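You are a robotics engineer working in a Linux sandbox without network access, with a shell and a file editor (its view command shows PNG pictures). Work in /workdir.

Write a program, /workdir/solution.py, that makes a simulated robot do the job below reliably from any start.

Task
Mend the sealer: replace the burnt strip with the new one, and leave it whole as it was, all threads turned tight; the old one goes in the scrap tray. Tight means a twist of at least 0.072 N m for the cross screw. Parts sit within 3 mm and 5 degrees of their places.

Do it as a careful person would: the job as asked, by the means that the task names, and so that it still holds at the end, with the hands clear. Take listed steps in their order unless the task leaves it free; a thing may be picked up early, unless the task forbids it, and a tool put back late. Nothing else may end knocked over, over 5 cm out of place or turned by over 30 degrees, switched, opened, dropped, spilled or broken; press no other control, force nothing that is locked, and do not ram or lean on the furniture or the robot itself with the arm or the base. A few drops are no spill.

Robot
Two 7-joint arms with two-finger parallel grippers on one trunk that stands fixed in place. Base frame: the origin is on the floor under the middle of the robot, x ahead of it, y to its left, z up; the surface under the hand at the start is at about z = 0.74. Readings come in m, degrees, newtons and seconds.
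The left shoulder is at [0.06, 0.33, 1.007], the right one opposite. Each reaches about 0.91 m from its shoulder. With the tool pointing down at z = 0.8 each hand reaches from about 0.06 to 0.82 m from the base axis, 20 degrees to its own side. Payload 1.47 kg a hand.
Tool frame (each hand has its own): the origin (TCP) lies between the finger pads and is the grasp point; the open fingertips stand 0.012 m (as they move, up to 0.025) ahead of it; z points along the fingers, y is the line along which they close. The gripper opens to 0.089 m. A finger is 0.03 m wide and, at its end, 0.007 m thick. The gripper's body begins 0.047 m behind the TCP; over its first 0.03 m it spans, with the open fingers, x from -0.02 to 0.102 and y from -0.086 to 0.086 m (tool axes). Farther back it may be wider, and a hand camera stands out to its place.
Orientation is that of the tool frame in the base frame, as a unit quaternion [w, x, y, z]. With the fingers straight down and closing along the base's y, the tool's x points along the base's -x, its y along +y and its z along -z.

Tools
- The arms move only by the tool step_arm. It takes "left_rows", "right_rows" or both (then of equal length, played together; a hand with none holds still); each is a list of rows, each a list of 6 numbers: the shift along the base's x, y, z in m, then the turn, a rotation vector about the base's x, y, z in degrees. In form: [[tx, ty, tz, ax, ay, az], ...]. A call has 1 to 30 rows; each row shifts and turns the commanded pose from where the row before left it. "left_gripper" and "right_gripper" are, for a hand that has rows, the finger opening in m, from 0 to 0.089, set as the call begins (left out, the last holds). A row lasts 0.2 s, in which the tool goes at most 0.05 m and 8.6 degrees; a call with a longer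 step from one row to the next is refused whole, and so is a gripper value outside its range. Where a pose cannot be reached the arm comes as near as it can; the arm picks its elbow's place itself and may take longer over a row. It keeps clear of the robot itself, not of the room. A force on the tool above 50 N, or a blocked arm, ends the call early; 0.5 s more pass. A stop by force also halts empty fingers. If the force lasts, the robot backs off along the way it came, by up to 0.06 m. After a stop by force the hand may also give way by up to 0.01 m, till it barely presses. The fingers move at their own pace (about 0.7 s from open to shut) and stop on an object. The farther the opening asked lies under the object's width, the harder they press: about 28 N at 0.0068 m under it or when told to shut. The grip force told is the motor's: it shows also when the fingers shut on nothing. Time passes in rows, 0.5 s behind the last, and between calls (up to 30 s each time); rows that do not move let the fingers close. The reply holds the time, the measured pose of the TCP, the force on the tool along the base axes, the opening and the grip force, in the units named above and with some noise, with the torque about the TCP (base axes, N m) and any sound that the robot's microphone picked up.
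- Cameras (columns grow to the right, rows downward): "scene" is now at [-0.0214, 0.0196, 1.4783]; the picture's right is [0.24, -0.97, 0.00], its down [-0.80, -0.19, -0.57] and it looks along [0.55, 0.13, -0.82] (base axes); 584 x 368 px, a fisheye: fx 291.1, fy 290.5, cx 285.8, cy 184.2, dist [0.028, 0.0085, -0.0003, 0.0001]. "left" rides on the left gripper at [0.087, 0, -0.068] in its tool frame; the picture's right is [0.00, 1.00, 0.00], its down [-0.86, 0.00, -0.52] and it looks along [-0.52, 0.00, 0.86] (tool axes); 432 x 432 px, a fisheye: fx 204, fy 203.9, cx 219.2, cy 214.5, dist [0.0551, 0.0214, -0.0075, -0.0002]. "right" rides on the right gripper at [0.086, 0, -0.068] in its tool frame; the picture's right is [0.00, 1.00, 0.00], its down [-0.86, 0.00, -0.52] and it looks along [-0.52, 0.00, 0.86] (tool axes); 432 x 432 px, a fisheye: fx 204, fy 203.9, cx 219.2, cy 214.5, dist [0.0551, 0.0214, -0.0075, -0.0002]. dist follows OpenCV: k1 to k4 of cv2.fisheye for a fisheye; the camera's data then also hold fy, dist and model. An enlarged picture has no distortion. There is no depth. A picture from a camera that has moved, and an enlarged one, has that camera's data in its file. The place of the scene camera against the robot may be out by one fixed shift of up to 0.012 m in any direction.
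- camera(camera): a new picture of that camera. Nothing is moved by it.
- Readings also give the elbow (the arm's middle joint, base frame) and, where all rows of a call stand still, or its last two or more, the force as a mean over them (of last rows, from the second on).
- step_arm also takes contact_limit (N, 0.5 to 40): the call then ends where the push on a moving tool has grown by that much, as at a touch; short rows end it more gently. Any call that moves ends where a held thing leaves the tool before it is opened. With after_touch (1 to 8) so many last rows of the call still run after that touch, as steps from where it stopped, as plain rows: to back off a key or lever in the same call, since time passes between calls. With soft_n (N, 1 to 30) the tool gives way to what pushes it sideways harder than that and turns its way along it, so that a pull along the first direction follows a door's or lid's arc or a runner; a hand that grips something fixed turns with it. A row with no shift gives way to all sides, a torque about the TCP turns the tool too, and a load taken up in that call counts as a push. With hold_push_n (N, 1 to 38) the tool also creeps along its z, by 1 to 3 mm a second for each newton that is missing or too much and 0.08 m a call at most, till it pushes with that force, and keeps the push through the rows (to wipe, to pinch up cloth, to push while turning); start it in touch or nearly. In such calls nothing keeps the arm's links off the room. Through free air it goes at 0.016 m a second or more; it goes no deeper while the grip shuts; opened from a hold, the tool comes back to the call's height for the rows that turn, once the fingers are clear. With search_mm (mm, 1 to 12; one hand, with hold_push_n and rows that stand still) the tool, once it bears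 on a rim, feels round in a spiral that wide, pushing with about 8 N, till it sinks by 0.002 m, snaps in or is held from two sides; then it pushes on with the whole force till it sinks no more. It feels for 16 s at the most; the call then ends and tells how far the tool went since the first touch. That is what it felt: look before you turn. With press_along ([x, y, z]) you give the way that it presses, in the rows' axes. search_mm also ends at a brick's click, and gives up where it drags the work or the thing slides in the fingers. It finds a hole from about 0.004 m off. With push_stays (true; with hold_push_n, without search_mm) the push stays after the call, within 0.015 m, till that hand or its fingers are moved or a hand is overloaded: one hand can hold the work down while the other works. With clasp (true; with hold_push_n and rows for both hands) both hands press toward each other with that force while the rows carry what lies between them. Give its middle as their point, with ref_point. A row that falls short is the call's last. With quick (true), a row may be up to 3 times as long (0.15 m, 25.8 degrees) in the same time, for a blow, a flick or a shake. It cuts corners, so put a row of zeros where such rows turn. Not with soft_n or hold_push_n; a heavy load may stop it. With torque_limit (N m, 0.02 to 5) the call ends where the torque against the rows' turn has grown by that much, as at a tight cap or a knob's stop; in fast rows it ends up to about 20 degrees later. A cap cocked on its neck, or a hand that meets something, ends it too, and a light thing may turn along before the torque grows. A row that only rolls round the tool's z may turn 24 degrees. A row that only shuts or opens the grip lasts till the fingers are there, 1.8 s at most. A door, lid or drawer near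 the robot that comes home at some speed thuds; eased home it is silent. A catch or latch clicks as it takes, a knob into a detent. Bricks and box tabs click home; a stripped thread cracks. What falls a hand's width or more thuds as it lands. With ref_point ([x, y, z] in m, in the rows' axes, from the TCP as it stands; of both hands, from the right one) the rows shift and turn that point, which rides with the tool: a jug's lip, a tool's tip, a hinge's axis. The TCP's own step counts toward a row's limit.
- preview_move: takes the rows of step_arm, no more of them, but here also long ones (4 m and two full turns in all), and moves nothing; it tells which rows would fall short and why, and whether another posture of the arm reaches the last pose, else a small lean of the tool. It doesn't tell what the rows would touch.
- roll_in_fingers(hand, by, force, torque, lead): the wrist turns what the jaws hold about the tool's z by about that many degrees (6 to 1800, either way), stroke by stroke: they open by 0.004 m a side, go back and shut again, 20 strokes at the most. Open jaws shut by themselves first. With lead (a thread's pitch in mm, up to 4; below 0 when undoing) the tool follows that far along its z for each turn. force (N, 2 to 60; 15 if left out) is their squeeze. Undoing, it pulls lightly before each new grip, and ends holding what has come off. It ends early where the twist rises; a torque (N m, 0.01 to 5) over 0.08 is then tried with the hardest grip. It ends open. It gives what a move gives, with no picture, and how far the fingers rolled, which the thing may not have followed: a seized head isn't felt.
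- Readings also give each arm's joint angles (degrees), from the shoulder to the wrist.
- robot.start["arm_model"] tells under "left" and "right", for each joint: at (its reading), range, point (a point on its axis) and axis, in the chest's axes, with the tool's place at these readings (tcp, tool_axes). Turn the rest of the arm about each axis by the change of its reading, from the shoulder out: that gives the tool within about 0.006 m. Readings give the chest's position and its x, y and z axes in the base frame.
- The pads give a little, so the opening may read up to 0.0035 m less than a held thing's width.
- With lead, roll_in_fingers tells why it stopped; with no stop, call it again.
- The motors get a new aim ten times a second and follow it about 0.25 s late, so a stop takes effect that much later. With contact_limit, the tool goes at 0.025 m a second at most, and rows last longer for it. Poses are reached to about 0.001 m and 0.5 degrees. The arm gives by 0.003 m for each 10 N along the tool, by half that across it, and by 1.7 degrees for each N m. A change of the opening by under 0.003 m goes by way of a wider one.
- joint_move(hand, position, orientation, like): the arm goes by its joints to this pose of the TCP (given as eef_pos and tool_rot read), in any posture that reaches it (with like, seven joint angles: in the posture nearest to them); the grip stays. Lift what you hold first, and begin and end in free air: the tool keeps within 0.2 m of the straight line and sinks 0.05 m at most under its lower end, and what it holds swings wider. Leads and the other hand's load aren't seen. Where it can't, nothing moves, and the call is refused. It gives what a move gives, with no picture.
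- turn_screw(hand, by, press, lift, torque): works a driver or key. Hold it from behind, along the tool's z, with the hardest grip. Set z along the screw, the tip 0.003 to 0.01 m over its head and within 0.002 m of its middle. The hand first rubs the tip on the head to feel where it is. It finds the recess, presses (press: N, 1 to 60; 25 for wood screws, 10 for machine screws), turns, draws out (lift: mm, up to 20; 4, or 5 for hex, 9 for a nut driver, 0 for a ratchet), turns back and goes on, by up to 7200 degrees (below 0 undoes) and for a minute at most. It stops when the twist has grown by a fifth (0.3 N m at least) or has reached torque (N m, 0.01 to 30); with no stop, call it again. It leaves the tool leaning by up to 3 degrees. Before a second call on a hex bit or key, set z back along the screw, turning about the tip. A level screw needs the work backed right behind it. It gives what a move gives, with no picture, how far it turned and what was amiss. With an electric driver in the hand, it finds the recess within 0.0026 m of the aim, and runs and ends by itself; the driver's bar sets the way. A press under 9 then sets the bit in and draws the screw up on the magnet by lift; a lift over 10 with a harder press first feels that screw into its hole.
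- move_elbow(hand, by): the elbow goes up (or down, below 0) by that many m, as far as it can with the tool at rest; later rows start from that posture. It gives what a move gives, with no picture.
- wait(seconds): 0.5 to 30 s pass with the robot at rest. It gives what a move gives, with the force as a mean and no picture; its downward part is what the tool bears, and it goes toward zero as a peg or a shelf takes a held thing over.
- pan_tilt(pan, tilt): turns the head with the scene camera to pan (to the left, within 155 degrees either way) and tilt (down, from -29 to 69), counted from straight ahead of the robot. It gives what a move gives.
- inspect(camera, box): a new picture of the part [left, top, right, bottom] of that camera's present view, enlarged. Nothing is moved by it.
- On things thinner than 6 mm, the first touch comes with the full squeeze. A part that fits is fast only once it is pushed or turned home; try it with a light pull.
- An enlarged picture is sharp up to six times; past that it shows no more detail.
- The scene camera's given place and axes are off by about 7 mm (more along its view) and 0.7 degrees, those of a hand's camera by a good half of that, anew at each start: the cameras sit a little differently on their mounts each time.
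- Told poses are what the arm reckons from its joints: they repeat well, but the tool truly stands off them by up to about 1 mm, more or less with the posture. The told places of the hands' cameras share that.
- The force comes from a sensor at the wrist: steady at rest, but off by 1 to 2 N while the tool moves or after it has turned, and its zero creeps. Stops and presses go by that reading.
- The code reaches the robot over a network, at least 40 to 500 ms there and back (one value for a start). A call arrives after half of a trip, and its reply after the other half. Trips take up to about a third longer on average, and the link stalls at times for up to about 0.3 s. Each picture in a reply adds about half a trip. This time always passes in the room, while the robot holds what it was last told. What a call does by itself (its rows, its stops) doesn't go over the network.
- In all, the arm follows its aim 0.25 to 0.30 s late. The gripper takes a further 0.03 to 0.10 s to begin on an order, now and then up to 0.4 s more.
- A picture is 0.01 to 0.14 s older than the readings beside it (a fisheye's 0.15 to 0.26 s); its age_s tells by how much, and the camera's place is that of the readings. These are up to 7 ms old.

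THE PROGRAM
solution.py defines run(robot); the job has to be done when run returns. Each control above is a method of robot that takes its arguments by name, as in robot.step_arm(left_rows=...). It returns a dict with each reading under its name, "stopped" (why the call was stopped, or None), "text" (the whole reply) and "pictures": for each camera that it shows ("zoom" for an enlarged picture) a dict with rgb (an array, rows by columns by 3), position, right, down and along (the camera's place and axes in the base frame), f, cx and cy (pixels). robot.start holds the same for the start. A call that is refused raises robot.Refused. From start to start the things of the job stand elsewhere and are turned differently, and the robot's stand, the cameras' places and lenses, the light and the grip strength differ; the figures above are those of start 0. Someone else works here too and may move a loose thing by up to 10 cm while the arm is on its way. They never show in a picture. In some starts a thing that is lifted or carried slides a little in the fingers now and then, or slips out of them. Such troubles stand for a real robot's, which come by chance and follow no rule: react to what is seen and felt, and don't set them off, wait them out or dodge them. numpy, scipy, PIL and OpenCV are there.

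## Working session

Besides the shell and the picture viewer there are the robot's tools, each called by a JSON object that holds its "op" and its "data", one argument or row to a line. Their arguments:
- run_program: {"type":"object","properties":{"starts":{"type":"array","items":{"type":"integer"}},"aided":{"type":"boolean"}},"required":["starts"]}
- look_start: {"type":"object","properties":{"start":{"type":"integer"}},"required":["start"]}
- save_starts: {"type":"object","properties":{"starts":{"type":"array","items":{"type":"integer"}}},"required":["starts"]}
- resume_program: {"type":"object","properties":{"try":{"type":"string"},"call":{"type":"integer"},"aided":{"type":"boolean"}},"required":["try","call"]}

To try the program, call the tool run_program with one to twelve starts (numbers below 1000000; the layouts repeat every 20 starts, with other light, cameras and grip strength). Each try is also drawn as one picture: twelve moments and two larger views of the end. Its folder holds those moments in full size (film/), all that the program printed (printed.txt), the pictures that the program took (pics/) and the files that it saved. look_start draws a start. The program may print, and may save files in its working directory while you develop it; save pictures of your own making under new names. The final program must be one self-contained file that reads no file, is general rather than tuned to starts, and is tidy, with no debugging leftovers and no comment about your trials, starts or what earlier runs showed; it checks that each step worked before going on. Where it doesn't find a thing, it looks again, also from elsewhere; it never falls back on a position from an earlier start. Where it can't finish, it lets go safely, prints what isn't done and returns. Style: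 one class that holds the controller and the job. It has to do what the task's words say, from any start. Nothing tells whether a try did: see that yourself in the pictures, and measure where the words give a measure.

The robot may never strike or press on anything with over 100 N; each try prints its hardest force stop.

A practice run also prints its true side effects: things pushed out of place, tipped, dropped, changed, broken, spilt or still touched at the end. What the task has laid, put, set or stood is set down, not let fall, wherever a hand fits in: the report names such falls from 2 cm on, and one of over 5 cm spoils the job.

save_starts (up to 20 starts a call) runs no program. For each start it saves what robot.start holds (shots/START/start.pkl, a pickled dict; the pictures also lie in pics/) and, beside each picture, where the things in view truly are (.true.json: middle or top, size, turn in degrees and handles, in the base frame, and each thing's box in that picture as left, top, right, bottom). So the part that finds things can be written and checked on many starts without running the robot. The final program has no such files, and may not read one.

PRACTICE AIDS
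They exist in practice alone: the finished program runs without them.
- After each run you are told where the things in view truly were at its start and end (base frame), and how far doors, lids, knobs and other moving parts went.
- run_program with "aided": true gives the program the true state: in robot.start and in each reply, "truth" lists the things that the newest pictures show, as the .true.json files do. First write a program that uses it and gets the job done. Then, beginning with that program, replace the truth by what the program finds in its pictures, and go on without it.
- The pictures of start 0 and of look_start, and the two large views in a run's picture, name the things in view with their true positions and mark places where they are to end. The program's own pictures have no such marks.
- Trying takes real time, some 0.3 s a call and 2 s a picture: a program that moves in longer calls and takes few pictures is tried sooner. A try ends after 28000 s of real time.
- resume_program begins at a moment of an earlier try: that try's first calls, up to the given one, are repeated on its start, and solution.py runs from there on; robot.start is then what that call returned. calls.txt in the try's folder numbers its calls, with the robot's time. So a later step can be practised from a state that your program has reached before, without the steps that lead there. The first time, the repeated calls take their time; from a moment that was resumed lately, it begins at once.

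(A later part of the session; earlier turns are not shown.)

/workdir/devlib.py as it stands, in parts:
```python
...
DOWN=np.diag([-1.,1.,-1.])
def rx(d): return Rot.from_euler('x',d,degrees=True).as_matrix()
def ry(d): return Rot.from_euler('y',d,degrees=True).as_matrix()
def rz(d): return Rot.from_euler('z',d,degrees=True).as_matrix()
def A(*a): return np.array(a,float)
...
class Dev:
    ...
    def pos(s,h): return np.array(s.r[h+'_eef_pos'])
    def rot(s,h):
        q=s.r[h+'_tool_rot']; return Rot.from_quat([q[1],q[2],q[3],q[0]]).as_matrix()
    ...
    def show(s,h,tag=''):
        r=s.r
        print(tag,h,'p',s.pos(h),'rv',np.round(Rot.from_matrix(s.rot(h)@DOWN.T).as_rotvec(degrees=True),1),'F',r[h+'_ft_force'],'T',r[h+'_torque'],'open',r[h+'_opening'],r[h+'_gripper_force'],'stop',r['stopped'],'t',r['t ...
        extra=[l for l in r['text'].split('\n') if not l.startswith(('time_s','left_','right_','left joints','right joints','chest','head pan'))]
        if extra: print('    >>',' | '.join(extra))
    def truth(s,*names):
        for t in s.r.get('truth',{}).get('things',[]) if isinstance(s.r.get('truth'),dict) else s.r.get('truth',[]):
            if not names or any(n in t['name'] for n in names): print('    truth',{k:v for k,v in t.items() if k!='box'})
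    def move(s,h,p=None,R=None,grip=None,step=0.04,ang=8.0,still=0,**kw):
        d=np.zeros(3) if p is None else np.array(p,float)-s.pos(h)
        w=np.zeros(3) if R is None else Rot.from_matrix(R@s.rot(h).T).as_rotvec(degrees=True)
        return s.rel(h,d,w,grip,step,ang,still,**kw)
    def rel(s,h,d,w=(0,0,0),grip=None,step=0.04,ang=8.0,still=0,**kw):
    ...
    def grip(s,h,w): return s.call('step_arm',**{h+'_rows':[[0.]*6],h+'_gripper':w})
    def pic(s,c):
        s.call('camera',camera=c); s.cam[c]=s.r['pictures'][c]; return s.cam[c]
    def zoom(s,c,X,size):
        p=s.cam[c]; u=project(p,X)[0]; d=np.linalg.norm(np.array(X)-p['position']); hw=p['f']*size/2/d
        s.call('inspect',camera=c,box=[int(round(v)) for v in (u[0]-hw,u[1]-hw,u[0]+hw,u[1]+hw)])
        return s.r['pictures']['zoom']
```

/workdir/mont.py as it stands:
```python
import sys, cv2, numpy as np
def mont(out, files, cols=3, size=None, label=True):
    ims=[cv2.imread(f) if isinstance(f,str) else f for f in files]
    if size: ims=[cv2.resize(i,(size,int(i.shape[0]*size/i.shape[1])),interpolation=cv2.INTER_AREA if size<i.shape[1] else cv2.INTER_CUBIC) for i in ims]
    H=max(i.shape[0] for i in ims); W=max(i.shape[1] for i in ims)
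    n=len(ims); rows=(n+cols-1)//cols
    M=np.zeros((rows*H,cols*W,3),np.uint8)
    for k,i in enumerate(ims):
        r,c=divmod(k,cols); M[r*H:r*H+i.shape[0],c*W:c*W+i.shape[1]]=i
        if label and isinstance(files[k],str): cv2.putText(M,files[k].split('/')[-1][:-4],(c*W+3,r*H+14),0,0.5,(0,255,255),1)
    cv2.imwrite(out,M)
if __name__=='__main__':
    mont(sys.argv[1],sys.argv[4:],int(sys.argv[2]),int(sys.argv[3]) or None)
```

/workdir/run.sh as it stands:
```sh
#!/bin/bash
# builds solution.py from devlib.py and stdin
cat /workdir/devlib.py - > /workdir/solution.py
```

```bash
cd /workdir; cut -c1-260 runs/005_start0/printed.txt | grep -v ">> stopped" | head -24; cat runs/005_start0/calls.txt | tr '\n' ';'
```

```text
touch left p [0.3799 0.3195 0.7775] rv [-0.1  0.   0.3] F [0.1, 0.3, 0.5] T [0.0, 0.03, 0.01] open 0.0175 27.8 stop stopped in row 13 (left hand): the force on the tool changed by as much as was asked; the commanded pose now lies on the row's line, as far alon
    truth {'name': 'hinge pin', 'centre': [0.412, 0.32, 0.77], 'size': [0.018, 0.018, 0.062], 'yaw': -89.0, 'tilt': 91, 'foot_top_z': [0.76, 0.78]}
    truth {'name': 'hinge pin', 'centre': [0.411, 0.32, 0.761], 'size': [0.018, 0.018, 0.062], 'yaw': -89.0, 'tilt': 90, 'foot_top_z': [0.751, 0.771]}
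tips 0.000 left p [0.4044 0.2652 0.7765] rv [-0.1  0.   1. ] F [-0.1, 0.3, 0.4] T [0.01, 0.0, 0.01] open 0.0 21.9 stop stopped in row 30 (left hand): the force on the tool changed by as much as was asked; the commanded pose now lies on the row's line, as far a
    >> stops so far: 1, the hardest at 85 N | stopped in row 30 (left hand): the force on the tool changed by as much as was asked; the commanded pose now lies on the row's line, as far along as the tool got
tips 0.020 left p [0.4046 0.265  0.7775] rv [0.3 0.1 1. ] F [-0.5, 0.1, 0.6] T [0.01, -0.03, 0.01] open 0.0201 0.0 stop stopped in row 5 (left hand): the force on the tool changed by as much as was asked; the commanded pose now lies on the row's line, as far a
    >> stops so far: 1, the hardest at 85 N | stopped in row 5 (left hand): the force on the tool changed by as much as was asked; the commanded pose now lies on the row's line, as far along as the tool got
tips 0.040 left p [0.4045 0.2685 0.7794] rv [0.1 0.2 1.4] F [-0.5, 0.8, -0.3] T [0.0, -0.06, -0.01] open 0.0395 0.0 stop stopped in row 2 (left hand): the force on the tool changed by as much as was asked; the commanded pose now lies on the row's line, as far 
    >> stops so far: 1, the hardest at 85 N | stopped in row 2 (left hand): the force on the tool changed by as much as was asked; the commanded pose now lies on the row's line, as far along as the tool got
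tips 0.060 left p [0.4046 0.2755 0.7818] rv [-0.3  0.2  1.4] F [-0.6, 2.7, 1.2] T [-0.27, -0.03, -0.05] open 0.0597 0.0 stop stopped in row 3 (left hand): the force on the tool changed by as much as was asked; the commanded pose now lies on the row's line, as 
    >> stops so far: 1, the hardest at 85 N | stopped in row 3 (left hand): the force on the tool changed by as much as was asked; the commanded pose now lies on the row's line, as far along as the tool got
tips 0.089 left p [0.4038 0.2844 0.7808] rv [-0.2  0.7  2.1] F [-0.7, 4.6, 0.3] T [-0.06, -0.1, -0.08] open 0.0885 0.0 stop stopped in row 3 (left hand): the force on the tool changed by as much as was asked; the commanded pose now lies on the row's line, as f
    >> stops so far: 1, the hardest at 85 N | stopped in row 3 (left hand): the force on the tool changed by as much as was asked; the commanded pose now lies on the row's line, as far along as the tool got
 left p [0.4027 0.024  0.9303] rv [  0.5   0.  -89. ] F [0.0, -0.3, 0.0] T [0.05, 0.0, -0.01] open 0.0498 0.0 stop None t 66.4
    >> stops so far: 1, the hardest at 85 N
[158.2, -95.9, -60.6, 115.3, -82.7, 119.5, -175.3]
    truth {'name': 'hinge pin', 'centre': [0.411, 0.335, 0.761], 'size': [0.018, 0.018, 0.062], 'yaw': 93.0, 'tilt': 90, 'foot_top_z': [0.751, 0.771]}
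 left p [0.4026 0.0205 0.9031] rv [  0.    0.3 -89.1] F [0.0, -0.4, -0.1] T [0.07, -0.01, -0.01] open 0.0498 0.2 stop None t 68.6
    >> left hand out of reach, approached as far as the arm can: row 1 (row 1: joint 7 at its end (1 is at the shoulder); short by 0.012 m and 0.0 degrees) | stops so far: 1, the hardest at 85 N
 left p [0.4027 0.0203 0.9034] rv [  0.    0.3 -89.1] F [-0.1, -0.2, 0.0] T [0.03, -0.02, -0.01] open 0.0 20.7 stop None t 70.1
    >> stops so far: 1, the hardest at 85 N
 left p [0.4026 0.0203 0.9134] rv [  0.    0.3 -89.1] F [-0.1, -0.2, 0.1] T [0.03, -0.01, -0.01] open 0.0 20.6 stop None t 72.4
    >> stops so far: 1, the hardest at 85 N
 left p [0.4023 0.0203 0.9234] rv [  0.    0.3 -89.1] F [-0.1, -0.3, -0.2] T [0.05, -0.02, -0.01] open 0.0 21.1 stop None t 73.8
1 1.3 s step_arm;2 3.5 s step_arm;3 3.8 s camera;4 4.3 s inspect;5 4.7 s inspect;6 6.3 s step_arm;7 6.6 s camera;8 7.1 s inspect;9 8.6 s step_arm;10 8.9 s camera;11 9.4 s inspect;12 10.1 s inspect;13 11.8 s step_arm;14 13.4 s step_arm;15 15.1 s step_arm;16 16.7 s step_arm;17 18.3 s step_arm;18 19.9 s step_arm;19 20.2 s camera;20 20.7 s inspect;21 21.1 s inspect;22 22.3 s step_arm;23 23.3 s step_arm;24 24.9 s step_arm;25 26.4 s step_arm;26 26.7 s camera;27 30.3 s step_arm;28 30.6 s camera;29 32.0 s step_arm;30 33.3 s step_arm;31 33.6 s camera;32 34.0 s inspect;33 35.6 s step_arm;34 37.0 s step_arm;35 44.0 s step_arm;36 45.0 s step_arm;37 46.4 s step_arm;38 48.3 s step_arm;39 49.3 s step_arm;40 50.9 s step_arm;41 52.2 s step_arm;42 53.2 s step_arm;43 54.4 s step_arm;44 55.7 s step_arm;45 56.8 s step_arm;46 58.2 s step_arm;47 59.6 s step_arm;48 60.6 s step_arm;49 62.4 s step_arm;50 66.4 s step_arm;51 66.7 s camera;52 68.6 s step_arm;53 70.1 s step_arm;54 70.4 s camera;55 70.8 s camera;56 72.4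 s step_arm;57 73.8 s step_arm;58 75.2 s step_arm;59 76.6 s step_arm;60 77.6 s step_arm;61 77.9 s camera;62 78.4 s inspect;63 78.8 s inspect;64 80.4 s step_arm;65 81.8 s step_arm;66 85.4 s step_arm;67 86.8 s step_arm;68 88.2 s step_arm;69 88.5 s camera;70 91.9 s step_arm;71 92.2 s camera;72 92.6 s inspect;73 93.1 s inspect;74 94.5 s step_arm;75 94.8 s camera;76 95.2 s inspect;77 95.7 s inspect;
```

View /workdir/runs/005_start0/film.png

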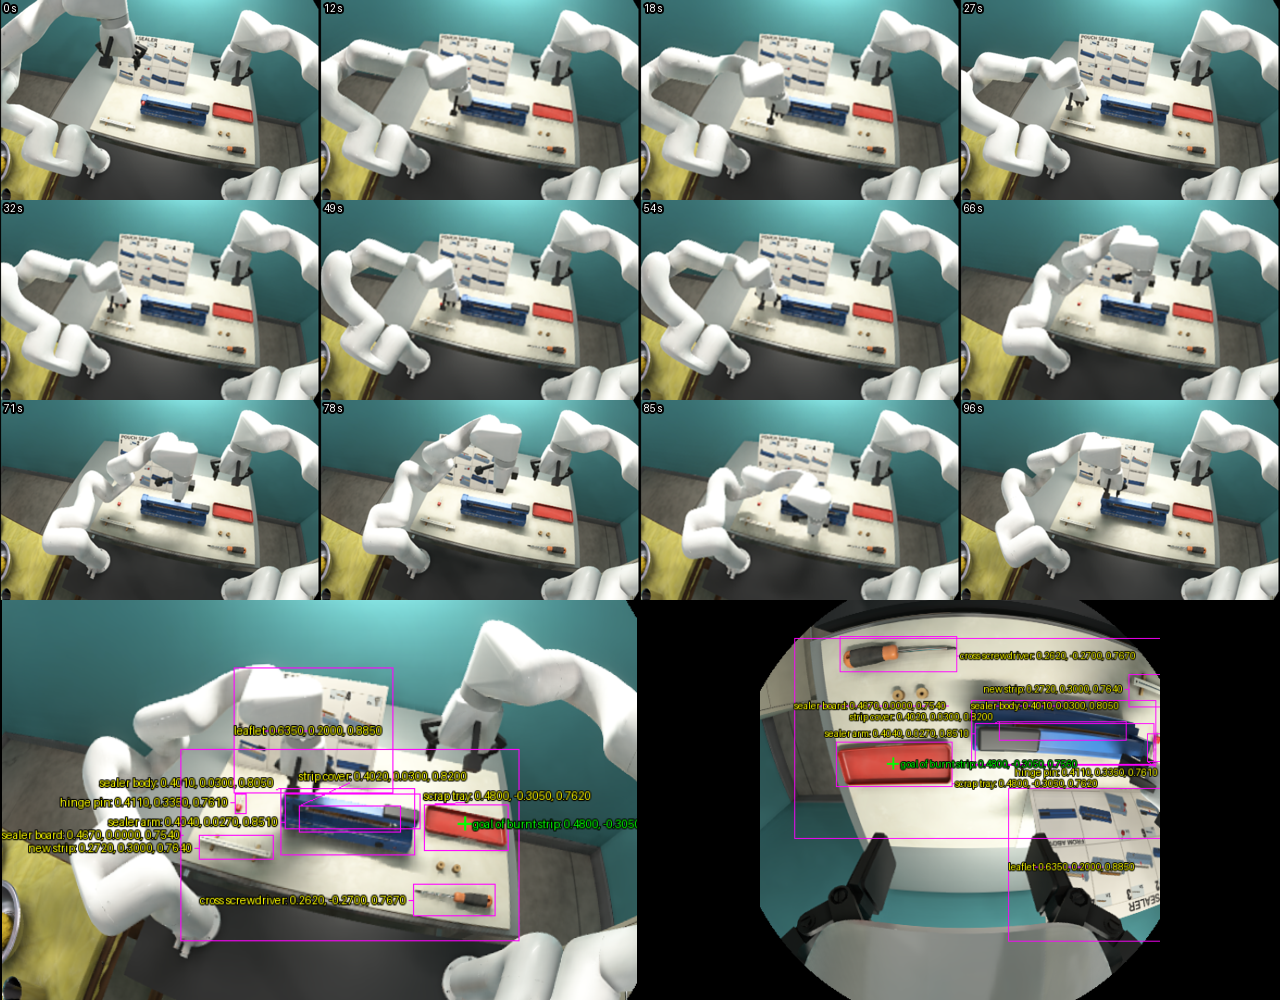

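```bash
cd /workdir
python3 - <<'EOF'
s=open('devlib.py').read()
s=s.replace("'stop',r['stopped'],'t',r['time_s'])","'t',r['time_s'])").replace("if extra: print('    >>',' | '.join(extra))","if extra: print('    >>',' | '.join(extra).replace('the commanded pose now lies on the row\\'s line, as far along as the tool got','').replace('the force on the tool changed by as much as was asked','TOUCH'))")
s=s.replace("print('    truth',{k:v for k,v in t.items() if k!='box'})","print('    truth',t['name'],t.get('centre'),t.get('size'),t.get('yaw'),t.get('tilt'),t.get('foot_top_z'))")
open('devlib.py','w').write(s)
EOF
./run.sh <<'EOF'
def run(robot):
    d=Dev(robot); h='left'
    d.rel(h,[0,0,0.12],grip=0.05); d.pic('scene')
    Y=rz(90)@DOWN
    d.move(h,[0.402,0.02,0.94],Y); d.show(h); print(d.r['left_joint angles'])
    d.pic(h); d.truth('pin')
    d.move(h,[0.402,0.01,0.862],Y); d.show(h)
    d.grip(h,0.0); d.show(h)
    d.pic(h); d.zoom(h,[0.402,0.18,0.85],0.08)
    for i in range(4):
        d.rel(h,[0,0,0.01],still=2); d.show(h)
    d.rel(h,[0,0,0.03]); d.pic('scene'); d.truth('arm')
    d.zoom('scene',[0.4,0.15,0.87],0.15)
    d.zoom('scene',[0.4,-0.1,0.87],0.15)
    d.move(h,[0.29,0.01,0.92]); d.move(h,[0.29,0.01,0.80]);
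    d.rel(h,[0,0,-0.05],contact_limit=4,step=0.002); d.show(h,'touch'); d.pic('scene'); d.truth('arm')
    d.grip(h,0.045); d.rel(h,[0,0,0.12]); d.pic(h); d.truth('arm')
    d.move(h,[0.402,0.148,0.93],Y); d.pic(h)
    d.zoom(h,[0.402,0.148,0.82],0.04)
    d.zoom(h,[0.402,0.182,0.83],0.08)
    d.move(h,[0.402,0.26,0.93],Y); d.pic(h)
    d.zoom(h,[0.402,0.148,0.82],0.04)
    d.zoom(h,[0.402,0.182,0.83],0.08); d.truth('screw','strip')
    d.move(h,[0.402,-0.04,0.90],Y); d.pic(h)
    d.zoom(h,[0.402,-0.088,0.82],0.04)
    d.zoom(h,[0.402,-0.1,0.82],0.1); d.truth('screw','strip')
EOF
```

```text
(no output)
```

{"op": "resume_program", "data": {
  "try": "005_start0",
  "call": 30,
  "aided": true
}}

```text
start 0: the program ran to its end; ended at 71 s after 35 calls; force stops 0; side effects: none; picture: runs/006_start0/film.png
truly, at the start (base frame, m): new strip middle [0.272, 0.3, 0.764], turned -90.0 degrees; strip cover middle [0.402, 0.03, 0.82], turned -90.0 degrees; sealer arm middle [0.402, 0.027, 0.851], turned -90.0 degrees; hinge pin middle [0.395, 0.182, 0.846], turned -90.0 degrees; sealer scrap top [0.48, -0.305, 0.756], turned -90.0 degrees; sealer body middle [0.4, 0.03, 0.805], turned -90.0 degrees; scrap tray middle [0.48, -0.305, 0.762], turned -90.0 degrees; sealer board middle [0.467, 0.0, 0.754], turned -90.0 degrees; cross screwdriver middle [0.262, -0.27, 0.767], turned 90.0 degrees; leaflet middle [0.635, 0.2, 0.885], turned -90.0 degrees
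truly, at the end (base frame, m): new strip middle [0.272, 0.3, 0.764], turned -90.0 degrees; strip cover middle [0.402, 0.03, 0.82], turned -90.0 degrees; sealer arm middle [0.29, 0.027, 0.773], turned -90.0 degrees; hinge pin middle [0.411, 0.32, 0.761], turned -89.0 degrees; cross screw middle [0.402, -0.088, 0.813], turned -90.0 degrees; sealer scrap top [0.48, -0.305, 0.756], turned -90.0 degrees; sealer body middle [0.401, 0.03, 0.805], turned -90.0 degrees; sealer board middle [0.467, 0.0, 0.754], turned -90.0 degrees; cross screwdriver middle [0.262, -0.27, 0.767], turned 90.0 degrees; scrap tray middle [0.48, -0.305, 0.762], turned -90.0 degrees; leaflet middle [0.635, 0.2, 0.885], turned -90.0 degrees
 left p [0.4024 0.0196 0.9399] rv [ 0.1  0.4 89.8] F [0.1, 0.3, -0.3] T [-0.04, 0.01, 0.0] open 0.0502 0.1 t 38.5
[75.0, 0.4, -33.0, 121.1, 0.6, 58.7, -48.5]
    truth hinge pin [0.411, 0.32, 0.761] [0.018, 0.018, 0.062] -89.0 90 [0.751, 0.771]
 left p [0.4025 0.0101 0.8629] rv [-0.4 -0.1 90.2] F [0.3, 0.5, 0.3] T [-0.08, 0.04, 0.0] open 0.0502 0.1 t 40.2
 left p [0.4021 0.0104 0.8626] rv [-0.4  0.  90.2] F [-1.0, 0.9, 0.3] T [-0.1, 0.06, -0.02] open 0.0258 27.5 t 41.6
 left p [0.4025 0.0104 0.8726] rv [-0.5 -0.1 90.2] F [0.1, 0.4, -3.0] T [-0.03, 0.02, 0.0] open 0.0258 27.6 t 43.9
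 left p [0.4021 0.0106 0.8823] rv [-0.5 -0.1 90.2] F [0.2, 0.3, -3.0] T [-0.03, 0.03, 0.01] open 0.0258 28.3 t 45.3
 left p [0.4022 0.0105 0.892 ] rv [-0.5 -0.1 90.1] F [0.1, 0.5, -2.8] T [-0.05, 0.01, 0.0] open 0.0258 27.2 t 46.7
 left p [0.4018 0.0101 0.9022] rv [-0.5 -0.1 90.1] F [0.0, 0.3, -3.0] T [-0.02, 0.0, 0.0] open 0.0258 27.8 t 48.1
    truth sealer arm [0.403, 0.027, 0.921] [0.331, 0.034, 0.043] -90.0 1 [0.899, 0.943]
touch left p [0.2895 0.0105 0.7848] rv [-0.5 -0.1 90.2] F [0.1, 0.0, -3.1] T [0.03, 0.01, 0.0] open 0.0258 28.2 t 56.3
    >> stopped in row 10 (left hand): TOUCH; 
    truth sealer arm [0.29, 0.028, 0.774] [0.331, 0.034, 0.043] -90.0 0 [0.752, 0.796]
    truth sealer arm [0.29, 0.027, 0.773] [0.331, 0.034, 0.043] -90.0 0 [0.752, 0.795]
    truth new strip [0.272, 0.3, 0.764] [0.2, 0.016, 0.008] -90.0 0 [0.76, 0.768]
    truth strip cover [0.402, 0.03, 0.82] [0.258, 0.028, 0.012] -90.0 0 [0.814, 0.826]
    truth cross screw [0.402, 0.148, 0.813] [0.009, 0.009, 0.016] -90.0 0 [0.805, 0.821]
    truth cross screwdriver [0.262, -0.27, 0.767] [0.204, 0.034, 0.031] 90.0 0 [0.752, 0.783]
    truth new strip [0.272, 0.3, 0.764] [0.2, 0.016, 0.008] -90.0 0 [0.76, 0.768]
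    truth strip cover [0.402, 0.03, 0.82] [0.258, 0.028, 0.012] -90.0 0 [0.814, 0.826]
    truth cross screw [0.402, -0.088, 0.813] [0.009, 0.009, 0.016] -90.0 0 [0.805, 0.821]
    truth cross screwdriver [0.262, -0.27, 0.767] [0.204, 0.034, 0.031] 90.0 0 [0.752, 0.783]
```

```bash
cd /workdir; python3 mont.py v/a.png 4 432 $(ls runs/006_start0/pics/*.png | grep -v 000_ | tail -16)
```

```text
(no output)
```

View /workdir/v/a.png

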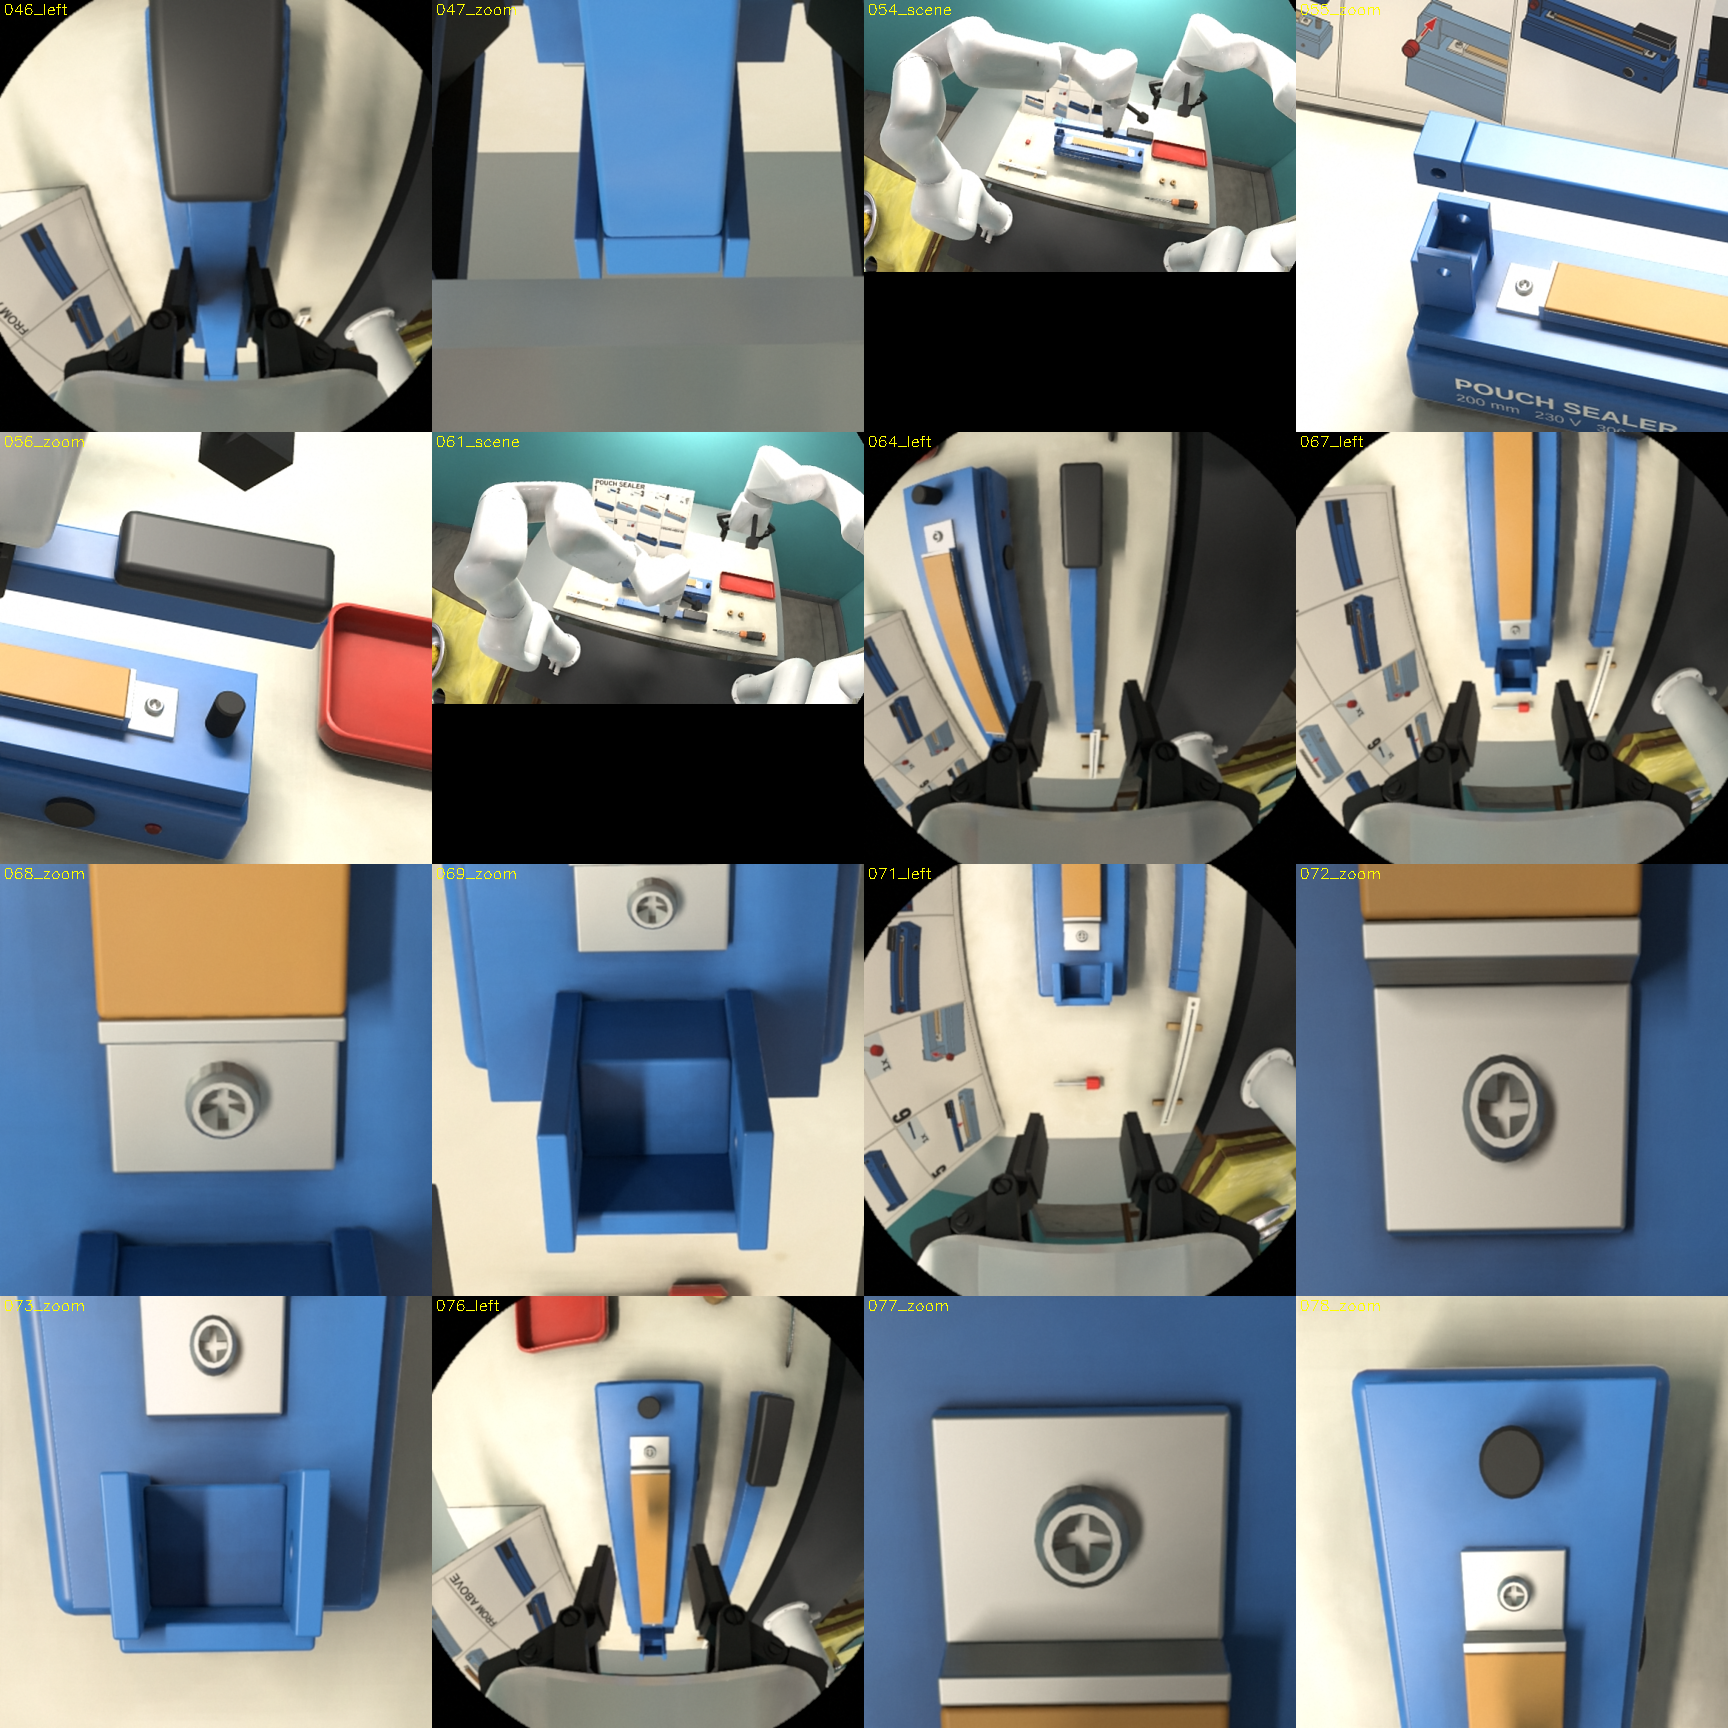

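```bash
cd /workdir
cat > kin.py <<'EOF'
import pickle, numpy as np
from devlib import *
from scipy.optimize import least_squares
M=pickle.load(open('shots/0/start.pkl','rb'))['arm_model']
CH=A(0,0,1.007)
def fk(h,q,allp=False):
    m=M[h]; R=np.eye(3); t=np.zeros(3); pts=[]
    for i in range(7):
        a=np.array(m['axis'][i]); a=a/np.linalg.norm(a); p=np.array(m['point'][i])
        pts.append(R@p+t+CH)
        Ri=Rot.from_rotvec(a*np.radians(q[i]-m['at'][i])).as_matrix()
        t=t+R@(p-Ri@p); R=R@Ri
    P=R@np.array(m['tcp'])+t+CH; T=R@np.array(m['tool_axes']).T
    return (P,T,pts) if allp else (P,T)
def ik(h,P,T,q0,w=0.0005):
    rg=np.array(M[h]['range'])
    q0=np.array(q0,float)
    def f(q,w):
        p,R=fk(h,q); return np.r_[(p-P)*10,Rot.from_matrix(R@T.T).as_rotvec(),w*(q-q0)]
    q=least_squares(f,np.clip(q0,rg[:,0]+1,rg[:,1]-1),bounds=(rg[:,0],rg[:,1]),args=(w,)).x
    q=least_squares(f,q,bounds=(rg[:,0],rg[:,1]),args=(w/100,)).x
    return q,np.linalg.norm(f(q,0))
if __name__=='__main__':
    print(fk('left',[75.0, 0.4, -33.0, 121.1, 0.6, 58.7, -48.5]))
    for h in M: print(h,[np.round(p,3) for p in fk(h,[0]*7,True)[2]],fk(h,[0]*7))
    q0=[72.8,-18.2,-41.6,116.6,-12.2,77.5,-60]
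    q,e=ik('right',A(0.262,-0.29,0.785),rz(-90)@DOWN,q0); print('pick',q.round(),e)
    # driver direction = tool x of the right hand; tilt = how far the tip is lowered
    for P in (A(0.33,-0.05,1.0),A(0.40,-0.05,1.05)):
      for yaw in (0,20,45,70,90):
        for tilt in (90,60,45,0):
            T=rz(yaw)@ry(-tilt)@DOWN
            out=[]
            for j7 in (-100,100):
                qq,e=ik('right',P,T,list(q[:6])+[j7]); out.append(f"{qq.round()} {e:.3f} el{fk('right',qq,True)[2][3].round(2)}")
            print(P,yaw,tilt,*out)
EOF
python3 kin.py
```

```text
(array([0.4026, 0.0196, 0.9402]), array([[-0.0032, -1.    , -0.0052],
       [-1.    ,  0.0032, -0.0023],
       [ 0.0023,  0.0052, -1.    ]]))
left [array([0.06 , 0.33 , 1.007]), array([0.06 , 0.33 , 1.007]), array([0.06, 0.33, 1.3 ]), array([0.112, 0.33 , 1.3  ]), array([0.035, 0.33 , 1.643]), array([0.035, 0.33 , 1.643]), array([-0.041,  0.33 ,  1.74 ])] (array([-0.041 ,  0.33  ,  1.8894]), array([[-1.    ,  0.0001, -0.    ],
       [-0.0001, -1.    , -0.0001],
       [-0.    , -0.0001,  1.    ]]))
right [array([ 0.06 , -0.33 ,  1.007]), array([ 0.06 , -0.33 ,  1.007]), array([ 0.06, -0.33,  1.3 ]), array([ 0.112, -0.33 ,  1.3  ]), array([ 0.035, -0.33 ,  1.642]), array([ 0.035, -0.33 ,  1.642]), array([-0.041, -0.33 ,  1.739])] (array([-0.0411, -0.3301,  1.8892]), array([[-1.    , -0.0001, -0.0001],
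       [ 0.0001, -1.    , -0.0001],
       [-0.0001, -0.0001,  1.    ]]))
pick [ 40. -40. -45. 179. -44.  41. -51.] 2.46098152219993e-07
[ 0.33 -0.05  1.  ] 0 90 [ 77. -13.   7. 159. -94.  85. -34.] 0.000 el[ 0.05 -0.35  1.3 ] [ 95.  24. -10. 148.  87. -86. 172.] 0.000 el[ 0.05 -0.16  1.25]
[ 0.33 -0.05  1.  ] 0 60 [ 63. -30.   7. 156. -71.  55. -66.] 0.000 el[ 0.01 -0.42  1.29] [ 85.   2.  -0. 140. 106. -64. 137.] 0.000 el[ 0.07 -0.27  1.3 ]
[ 0.33 -0.05  1.  ] 0 45 [ 63. -31.   0. 151. -54.  51. -84.] 0.000 el[ 0.01 -0.43  1.28] [ 83.  -2.  -5. 130. 124. -57. 112.] 0.000 el[ 0.07 -0.29  1.3 ]
[ 0.33 -0.05  1.  ] 0 0 [  77.  -19.  -27.  128.   -9.   69. -126.] 0.000 el[ 0.07 -0.39  1.3 ] [-54. -75.  58. 122.  59. 107. 175.] 0.000 el[-0.07 -0.08  1.11]
[ 0.33 -0.05  1.  ] 20 90 [  76.  -32.   -4.  173. -122.   69.  -33.] 0.000 el[ 0.04 -0.44  1.28] [ 51.  17.  28. 165.  58. -95. 175.] 0.039 el[ 0.12 -0.21  1.27]
[ 0.33 -0.05  1.  ] 20 60 [ 62. -42.  -7. 164. -89.  34. -75.] 0.000 el[-0.01 -0.47  1.26] [ 79. -14.   5. 157.  90. -50. 136.] 0.000 el[ 0.05 -0.35  1.3 ]
[ 0.33 -0.05  1.  ] 20 45 [  63.  -40.   -9.  160.  -59.   34. -103.] 0.000 el[-0.   -0.47  1.26] [ -0. -66.  59. 160.  57.  33. 175.] 0.000 el[-0.2  -0.28  1.15]
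[ 0.33 -0.05  1.  ] 20 0 [  80.  -20.  -30.  128.  -11.   69. -145.] 0.000 el[ 0.08 -0.39  1.3 ] [-30. -41.  60. 126.  36.  80. 175.] 0.000 el[-0.07 -0.2   1.24]
[ 0.33 -0.05  1.  ] 45 90 [ -55. -116.   87.  177.    1.  -95.  -64.] 0.002 el[-0.05 -0.08  0.88] [ 147. -116.  -89.  176.   -4.  -95.   64.] 0.033 el[ 0.31 -0.43  0.88]
[ 0.33 -0.05  1.  ] 45 60 [  25.  -38.    6.  176.  -43.  -23. -144.] 0.000 el[-0.07 -0.38  1.27] [ 47. -39.   3. 178.  10. -20. 175.] 0.000 el[-0.04 -0.43  1.27]
[ 0.33 -0.05  1.  ] 45 45 [  71.  -47.  -32.  164.  -60.   21. -137.] 0.000 el[ 0.02 -0.51  1.24] [ 43. -44.   6. 169.   9.  10. 175.] 0.000 el[-0.06 -0.44  1.26]
[ 0.33 -0.05  1.  ] 45 0 [  86.  -21.  -36.  128.  -13.   70. -168.] 0.000 el[ 0.09 -0.4   1.3 ] [ 22. -18.  21. 128.   7.  69. 175.] 0.000 el[ 0.01 -0.33  1.3 ]
[ 0.33 -0.05  1.  ] 70 90 [  45.   17.  -30.  166.  -54.  -95. -175.] 0.043 el[ 0.17 -0.26  1.27] [103. -81. -99. 180. -23. -34. 106.] 0.000 el[ 0.18 -0.6   1.04]
[ 0.33 -0.05  1.  ] 70 60 [  85.  -60.  -70.  166.  -75.    6. -168.] 0.000 el[ 0.09 -0.58  1.17] [ 78. -54. -50. 174. -11.  -3. 145.] 0.000 el[ 0.05 -0.55  1.21]
[ 0.33 -0.05  1.  ] 70 45 [  90.  -63.  -57.  161.  -55.   29. -174.] 0.000 el[ 0.1  -0.58  1.17] [ 70. -47. -34. 165.  -4.  17. 150.] 0.000 el[ 0.02 -0.51  1.24]
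[ 0.33 -0.05  1.  ] 70 0 [ 120.  -39.  -59.  126.  -33.   78. -175.] 0.000 el[ 0.18 -0.45  1.25] [ 63. -17. -15. 129.  -5.  68. 160.] 0.000 el[ 0.05 -0.37  1.3 ]
[ 0.33 -0.05  1.  ] 90 90 [ 112.  -72. -108.  145. -126.  -29. -151.] 0.000 el[ 0.21 -0.57  1.08] [ 91. -94. -97. 168. -19.  10. 102.] 0.000 el[ 0.12 -0.62  0.98]
[ 0.33 -0.05  1.  ] 90 60 [ 103.  -24.  -89.  139. -124.  -42. -122.] 0.000 el[ 0.14 -0.44  1.27] [ 88. -64. -64. 163.  -8.  20. 122.] 0.000 el[ 0.1  -0.58  1.16]
[ 0.33 -0.05  1.  ] 90 45 [ 125. -116.  -58.  150.  -79.   85. -175.] 0.084 el[ 0.25 -0.53  0.9 ] [ 82. -50. -49. 157.  -1.  31. 126.] 0.000 el[ 0.07 -0.54  1.22]
[ 0.33 -0.05  1.  ] 90 0 [ 143.  -70.  -60.  123.  -56.  103. -175.] 0.000 el[ 0.3  -0.45  1.13] [ 66. -18. -18. 128.  -6.  68. 141.] 0.000 el[ 0.06 -0.37  1.3 ]
[ 0.4  -0.05  1.05] 0 90 [  69.  -19.   -1.  155. -107.   75.  -42.] 0.000 el[ 0.05 -0.37  1.3 ] [ 85.  16. -12. 145.  75. -81. 162.] 0.000 el[ 0.08 -0.2   1.27]
[ 0.4  -0.05  1.05] 0 60 [ 59. -28.  -2. 147. -75.  50. -75.] 0.000 el[ 0.02 -0.41  1.29] [ 79.  -1.  -6. 131. 105. -59. 121.] 0.000 el[ 0.07 -0.28  1.3 ]
[ 0.4  -0.05  1.05] 0 45 [ 61. -27.  -7. 141. -54.  49. -95.] 0.000 el[ 0.02 -0.41  1.29] [ -46. -104.   56.  139.   77.   78.  175.] 0.000 el[-0.11 -0.09  0.97]
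[ 0.4  -0.05  1.05] 0 0 [  69.   -9.  -28.  112.   -4.   76. -137.] 0.000 el[ 0.08 -0.34  1.3 ] [-67. -64.  62. 106.  56. 106. 175.] 0.000 el[ 0.   -0.08  1.16]
[ 0.4  -0.05  1.05] 20 90 [  75.  -34.  -22.  164. -137.   59.  -40.] 0.000 el[ 0.05 -0.46  1.28] [ 75.   6. -12. 162.  44. -80. 172.] 0.000 el[ 0.09 -0.25  1.29]
[ 0.4  -0.05  1.05] 20 60 [ 59. -35. -16. 153. -89.  27. -85.] 0.000 el[ 0.01 -0.45  1.27] [  1. -44.  54. 159.  47.  -2. 175.] 0.000 el[-0.12 -0.29  1.24]
[ 0.4  -0.05  1.05] 20 45 [  63.  -34.  -18.  148.  -56.   33. -116.] 0.000 el[ 0.02 -0.45  1.28] [ -6. -48.  49. 150.  40.  25. 175.] 0.000 el[-0.13 -0.27  1.23]
[ 0.4  -0.05  1.05] 20 0 [  71.   -9.  -29.  112.   -4.   76. -157.] 0.000 el[ 0.08 -0.34  1.3 ] [-46. -32.  68. 110.  29.  84. 175.] 0.000 el[ 0.   -0.2   1.27]
[ 0.4  -0.05  1.05] 45 90 [  86.    3.  -55.  168.  -14.  -81. -175.] 0.000 el[ 0.11 -0.29  1.3 ] [129. -49. -85. 170.   2. -75. 131.] 0.000 el[ 0.24 -0.47  1.2 ]
[ 0.4  -0.05  1.05] 45 60 [  42.  -30.  -19.  159.  -63.  -14. -137.] 0.000 el[-0.01 -0.41  1.29] [ 53. -34. -14. 165.   3. -12. 169.] 0.000 el[-0.   -0.44  1.28]
[ 0.4  -0.05  1.05] 45 45 [  79.  -43.  -41.  151.  -52.   25. -149.] 0.000 el[ 0.06 -0.51  1.25] [ 49. -35. -11. 155.  -3.  15. 175.] 0.000 el[-0.02 -0.43  1.28]
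[ 0.4  -0.05  1.05] 45 0 [ 103.  -15.  -56.  111.  -13.   77. -175.] 0.000 el[ 0.11 -0.37  1.3 ] [ 44.  -8.  -5. 112.  -1.  76. 175.] 0.000 el[ 0.07 -0.32  1.3 ]
[ 0.4  -0.05  1.05] 70 90 [  35.   13.  -27.  152.  -61.  -87. -163.] 0.000 el[ 0.16 -0.29  1.28] [ 53. -30. -33. 158. 115.  50.  32.] 0.000 el[ 0.02 -0.43  1.28]
[ 0.4  -0.05  1.05] 70 60 [  98.  -73.  -70.  152.  -69.   24. -175.] 0.000 el[ 0.15 -0.59  1.11] [ 84. -51. -54. 158.  -5.   7. 139.] 0.000 el[ 0.08 -0.54  1.22]
[ 0.4  -0.05  1.05] 70 45 [ 104.  -70.  -61.  144.  -59.   44. -175.] 0.000 el[ 0.17 -0.58  1.13] [ 74. -40. -40. 149.   2.  25. 142.] 0.000 el[ 0.05 -0.49  1.26]
[ 0.4  -0.05  1.05] 70 0 [ 136.  -48.  -67.  108.  -43.   94. -175.] 0.000 el[ 0.24 -0.44  1.22] [ 63.  -8. -22. 112.  -3.  76. 152.] 0.000 el[ 0.08 -0.33  1.3 ]
[ 0.4  -0.05  1.05] 90 90 [  22.   23.  -17.  133.  -82.  -94. -154.] 0.000 el[ 0.22 -0.29  1.26] [101. -93. -85. 155. -14.  15. 107.] 0.000 el[ 0.17 -0.61  1.  ]
[ 0.4  -0.05  1.05] 90 60 [ 120.  -28. -100.  117. -137.  -48. -102.] 0.000 el[ 0.18 -0.43  1.26] [ 95. -59. -65. 147.  -3.  29. 120.] 0.000 el[ 0.13 -0.57  1.17]
[ 0.4  -0.05  1.05] 90 45 [ 141. -116.  -45.  133.  -81.   98. -175.] 0.137 el[ 0.3  -0.48  0.91] [ 89. -43. -55. 140.   3.  40. 121.] 0.000 el[ 0.1  -0.51  1.24]
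[ 0.4  -0.05  1.05] 90 0 [ 165.  -89.  -45.  104.  -76.  133. -175.] 0.000 el[ 0.35 -0.37  1.05] [ 64.  -8. -23. 112.  -3.  76. 132.] 0.000 el[ 0.08 -0.33  1.3 ]
```

```bash
cd /workdir; tail -1 runs/006_start0/calls.txt; ./run.sh <<'EOF'
def run(robot):
    d=Dev(robot); L,R='left','right'
    d.move(L,[0.36,0.25,1.10],DOWN)
    Y=rz(-90)@DOWN
    d.move(R,[0.262,-0.29,0.88],Y,grip=0.06); d.show(R); print(d.r['right_joint angles'])
    d.pic(R); d.zoom(R,[0.262,-0.3,0.767],0.15)
    d.move(R,[0.262,-0.292,0.780],Y,step=0.02); d.show(R); print(d.r['right_joint angles'])
    d.grip(R,0.0); d.show(R); d.pic(R); d.truth('driver')
    d.rel(R,[0,0,0.1]); d.show(R); d.pic(R); d.truth('driver')
    d.move(R,[0.36,-0.15,1.03]); 
    d.rel(R,[0,0,0],[0,0,-180]); d.show(R); print(d.r['right_joint angles'])
    T=rz(90)@ry(-45)@DOWN
    d.move(R,[0.38,-0.03,1.03],T); d.move(R,[0.38,-0.03,1.03],T); d.show(R); print(d.r['right_joint angles'])
    d.pic('scene'); d.truth('driver')
    T=d.rot(R); ax=T[:,0]; c=d.pos(R)+0.013*T[:,2]
    TL=rx(-45)@DOWN
    print(TL[:,2],ax)
    d.move(L,c-0.13*ax,TL,grip=0.06); d.show(L); print(d.r['left_joint angles'])
    d.pic(L); d.zoom(L,c-0.04*ax,0.12)
    d.move(L,c-0.052*ax,TL,step=0.01,contact_limit=8); d.show(L); d.pic(L); d.pic('scene'); d.zoom('scene',c,0.3)
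    d.grip(L,0.0); d.show(L); d.show(R)
    d.grip(R,0.06); d.show(L); d.show(R)
    d.rel(R,-0.08*T[:,2]); d.pic(L); d.truth('driver'); d.zoom(L,c+0.1*ax,0.1)
    d.move(R,[0.36,-0.3,1.1],rz(90)@DOWN)
    d.move(L,[0.402,0.10,1.06],DOWN); d.show(L); d.pic(L); d.truth('driver');print(d.r['left_joint angles'])
    d.pic('scene')
EOF
```

```text
65 70.9 s inspect
```

{"op": "resume_program", "data": {
  "try": "006_start0",
  "call": 62,
  "aided": true
}}

```text
start 0: the program ran to its end; ended at 113 s after 30 calls; force stops 0; side effects: sealer driver is still touched; picture: runs/007_start0/film.png
truly, at the start (base frame, m): new strip middle [0.272, 0.3, 0.764], turned -90.0 degrees; strip cover middle [0.402, 0.03, 0.82], turned -90.0 degrees; sealer arm middle [0.402, 0.027, 0.851], turned -90.0 degrees; hinge pin middle [0.395, 0.182, 0.846], turned -90.0 degrees; sealer scrap top [0.48, -0.305, 0.756], turned -90.0 degrees; sealer body middle [0.4, 0.03, 0.805], turned -90.0 degrees; scrap tray middle [0.48, -0.305, 0.762], turned -90.0 degrees; sealer board middle [0.467, 0.0, 0.754], turned -90.0 degrees; cross screwdriver middle [0.262, -0.27, 0.767], turned 90.0 degrees; leaflet middle [0.635, 0.2, 0.885], turned -90.0 degrees
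truly, at the end (base frame, m): new strip middle [0.272, 0.3, 0.764], turned -90.0 degrees; strip cover middle [0.402, 0.03, 0.82], turned -90.0 degrees; sealer arm middle [0.29, 0.027, 0.773], turned -90.0 degrees; hinge pin middle [0.411, 0.32, 0.761], turned -89.0 degrees; sealer scrap top [0.48, -0.305, 0.756], turned -90.0 degrees; cross screwdriver middle [0.4, 0.097, 0.987], turned -107.0 degrees; sealer body middle [0.401, 0.03, 0.805], turned -90.0 degrees; leaflet middle [0.635, 0.2, 0.885], turned -90.0 degrees; sealer board middle [0.467, 0.0, 0.754], turned -90.0 degrees; scrap tray middle [0.48, -0.305, 0.762], turned -90.0 degrees
 right p [ 0.2618 -0.2901  0.88  ] rv [  0.3   0.1 -89.9] F [2.6, 1.1, -1.3] T [-0.16, 0.42, -0.02] open 0.06 0.0 t 76.9
[31.0, -58.0, -22.0, 172.2, -20.3, 65.1, -62.4]
 right p [ 0.262  -0.2922  0.7796] rv [ -0.5  -0.1 -90.3] F [2.4, 1.2, -1.8] T [-0.17, 0.39, -0.02] open 0.06 0.0 t 79.8
[28.0, -33.2, -28.6, 180.3, -29.2, 33.3, -61.1]
 right p [ 0.2619 -0.2922  0.7799] rv [ -0.4  -0.1 -90.2] F [2.0, 1.1, -1.7] T [-0.16, 0.38, -0.02] open 0.0304 28.1 t 81.3
    truth cross screwdriver [0.262, -0.27, 0.767] [0.204, 0.034, 0.031] 90.0 0 [0.752, 0.783]
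 right p [ 0.2616 -0.2916  0.8789] rv [ -0.5  -0.1 -90.2] F [2.4, 1.1, -2.8] T [-0.17, 0.38, -0.02] open 0.0304 27.5 t 83.1
    truth cross screwdriver [0.261, -0.27, 0.867] [0.204, 0.034, 0.031] 90.0 0 [0.851, 0.883]
 right p [ 0.3606 -0.1511  1.031 ] rv [ 0.3 -0.4 89.8] F [2.3, 0.9, -2.7] T [-0.12, 0.38, -0.01] open 0.0304 28.1 t 91.0
[13.3, -26.3, 14.2, 130.8, 6.8, 74.6, 114.4]
 right p [ 0.3799 -0.0297  1.0299] rv [ 35.1 -35.1  85. ] F [2.0, 0.6, -2.4] T [0.09, 0.25, 0.17] open 0.0296 28.0 t 94.0
[27.3, -22.4, 0.4, 140.1, 52.9, 51.8, 87.3]
    truth cross screwdriver [0.379, -0.036, 1.005] [0.204, 0.034, 0.031] -90.0 46 [0.921, 1.09]
[ 0.     -0.7071 -0.7071] [ 0.     -0.7088 -0.7055]
 left p [0.3793 0.0722 1.112 ] rv [-44.9   0.2   0.1] F [-0.1, -0.3, 0.0] T [0.04, -0.02, -0.02] open 0.0597 0.0 t 96.5
[90.9, -55.4, -50.7, 135.4, -10.7, 51.4, -132.7]
 left p [0.3804 0.0157 1.0575] rv [-45.   -0.2  -0.1] F [0.2, 0.3, 0.1] T [-0.03, 0.01, -0.01] open 0.0597 0.0 t 101.5
 left p [0.3804 0.0159 1.0573] rv [-44.8  -0.4  -0.1] F [0.4, 0.8, 0.0] T [0.13, -0.04, -0.01] open 0.03 27.7 t 104.2
 right p [ 0.3787 -0.0302  1.0302] rv [ 35.1 -35.   85.1] F [1.4, -0.6, -1.1] T [0.04, 0.25, 0.21] open 0.0296 27.5 t 104.2
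 left p [0.3803 0.0156 1.0574] rv [-44.9  -0.4  -0.1] F [-0.1, -0.2, 0.2] T [0.07, -0.02, 0.01] open 0.03 27.9 t 105.6
 right p [ 0.3799 -0.03    1.0302] rv [ 35.1 -35.   85.1] F [1.8, 0.7, -1.5] T [0.06, 0.23, 0.15] open 0.06 0.0 t 105.6
    truth cross screwdriver [0.378, -0.038, 1.007] [0.204, 0.034, 0.031] -90.0 44 [0.925, 1.089]
 left p [0.402  0.1006 1.0607] rv [-0.5  0.1  0.2] F [0.3, 0.0, -0.7] T [0.0, 0.04, -0.01] open 0.03 28.2 t 111.9
    truth cross screwdriver [0.4, 0.097, 0.987] [0.204, 0.034, 0.031] -107.0 88 [0.884, 1.09]
[96.6, -23.9, -51.8, 114.8, -18.5, 80.8, -129.5]
```

```bash
cd /workdir; python3 mont.py v/a.png 4 400 $(ls runs/007_start0/pics/*.png | grep -v 000_ | tail -12); tail -4 runs/007_start0/calls.txt
```

```text
89 109.9 s step_arm
90 111.9 s step_arm
91 112.2 s camera
92 112.7 s camera
```

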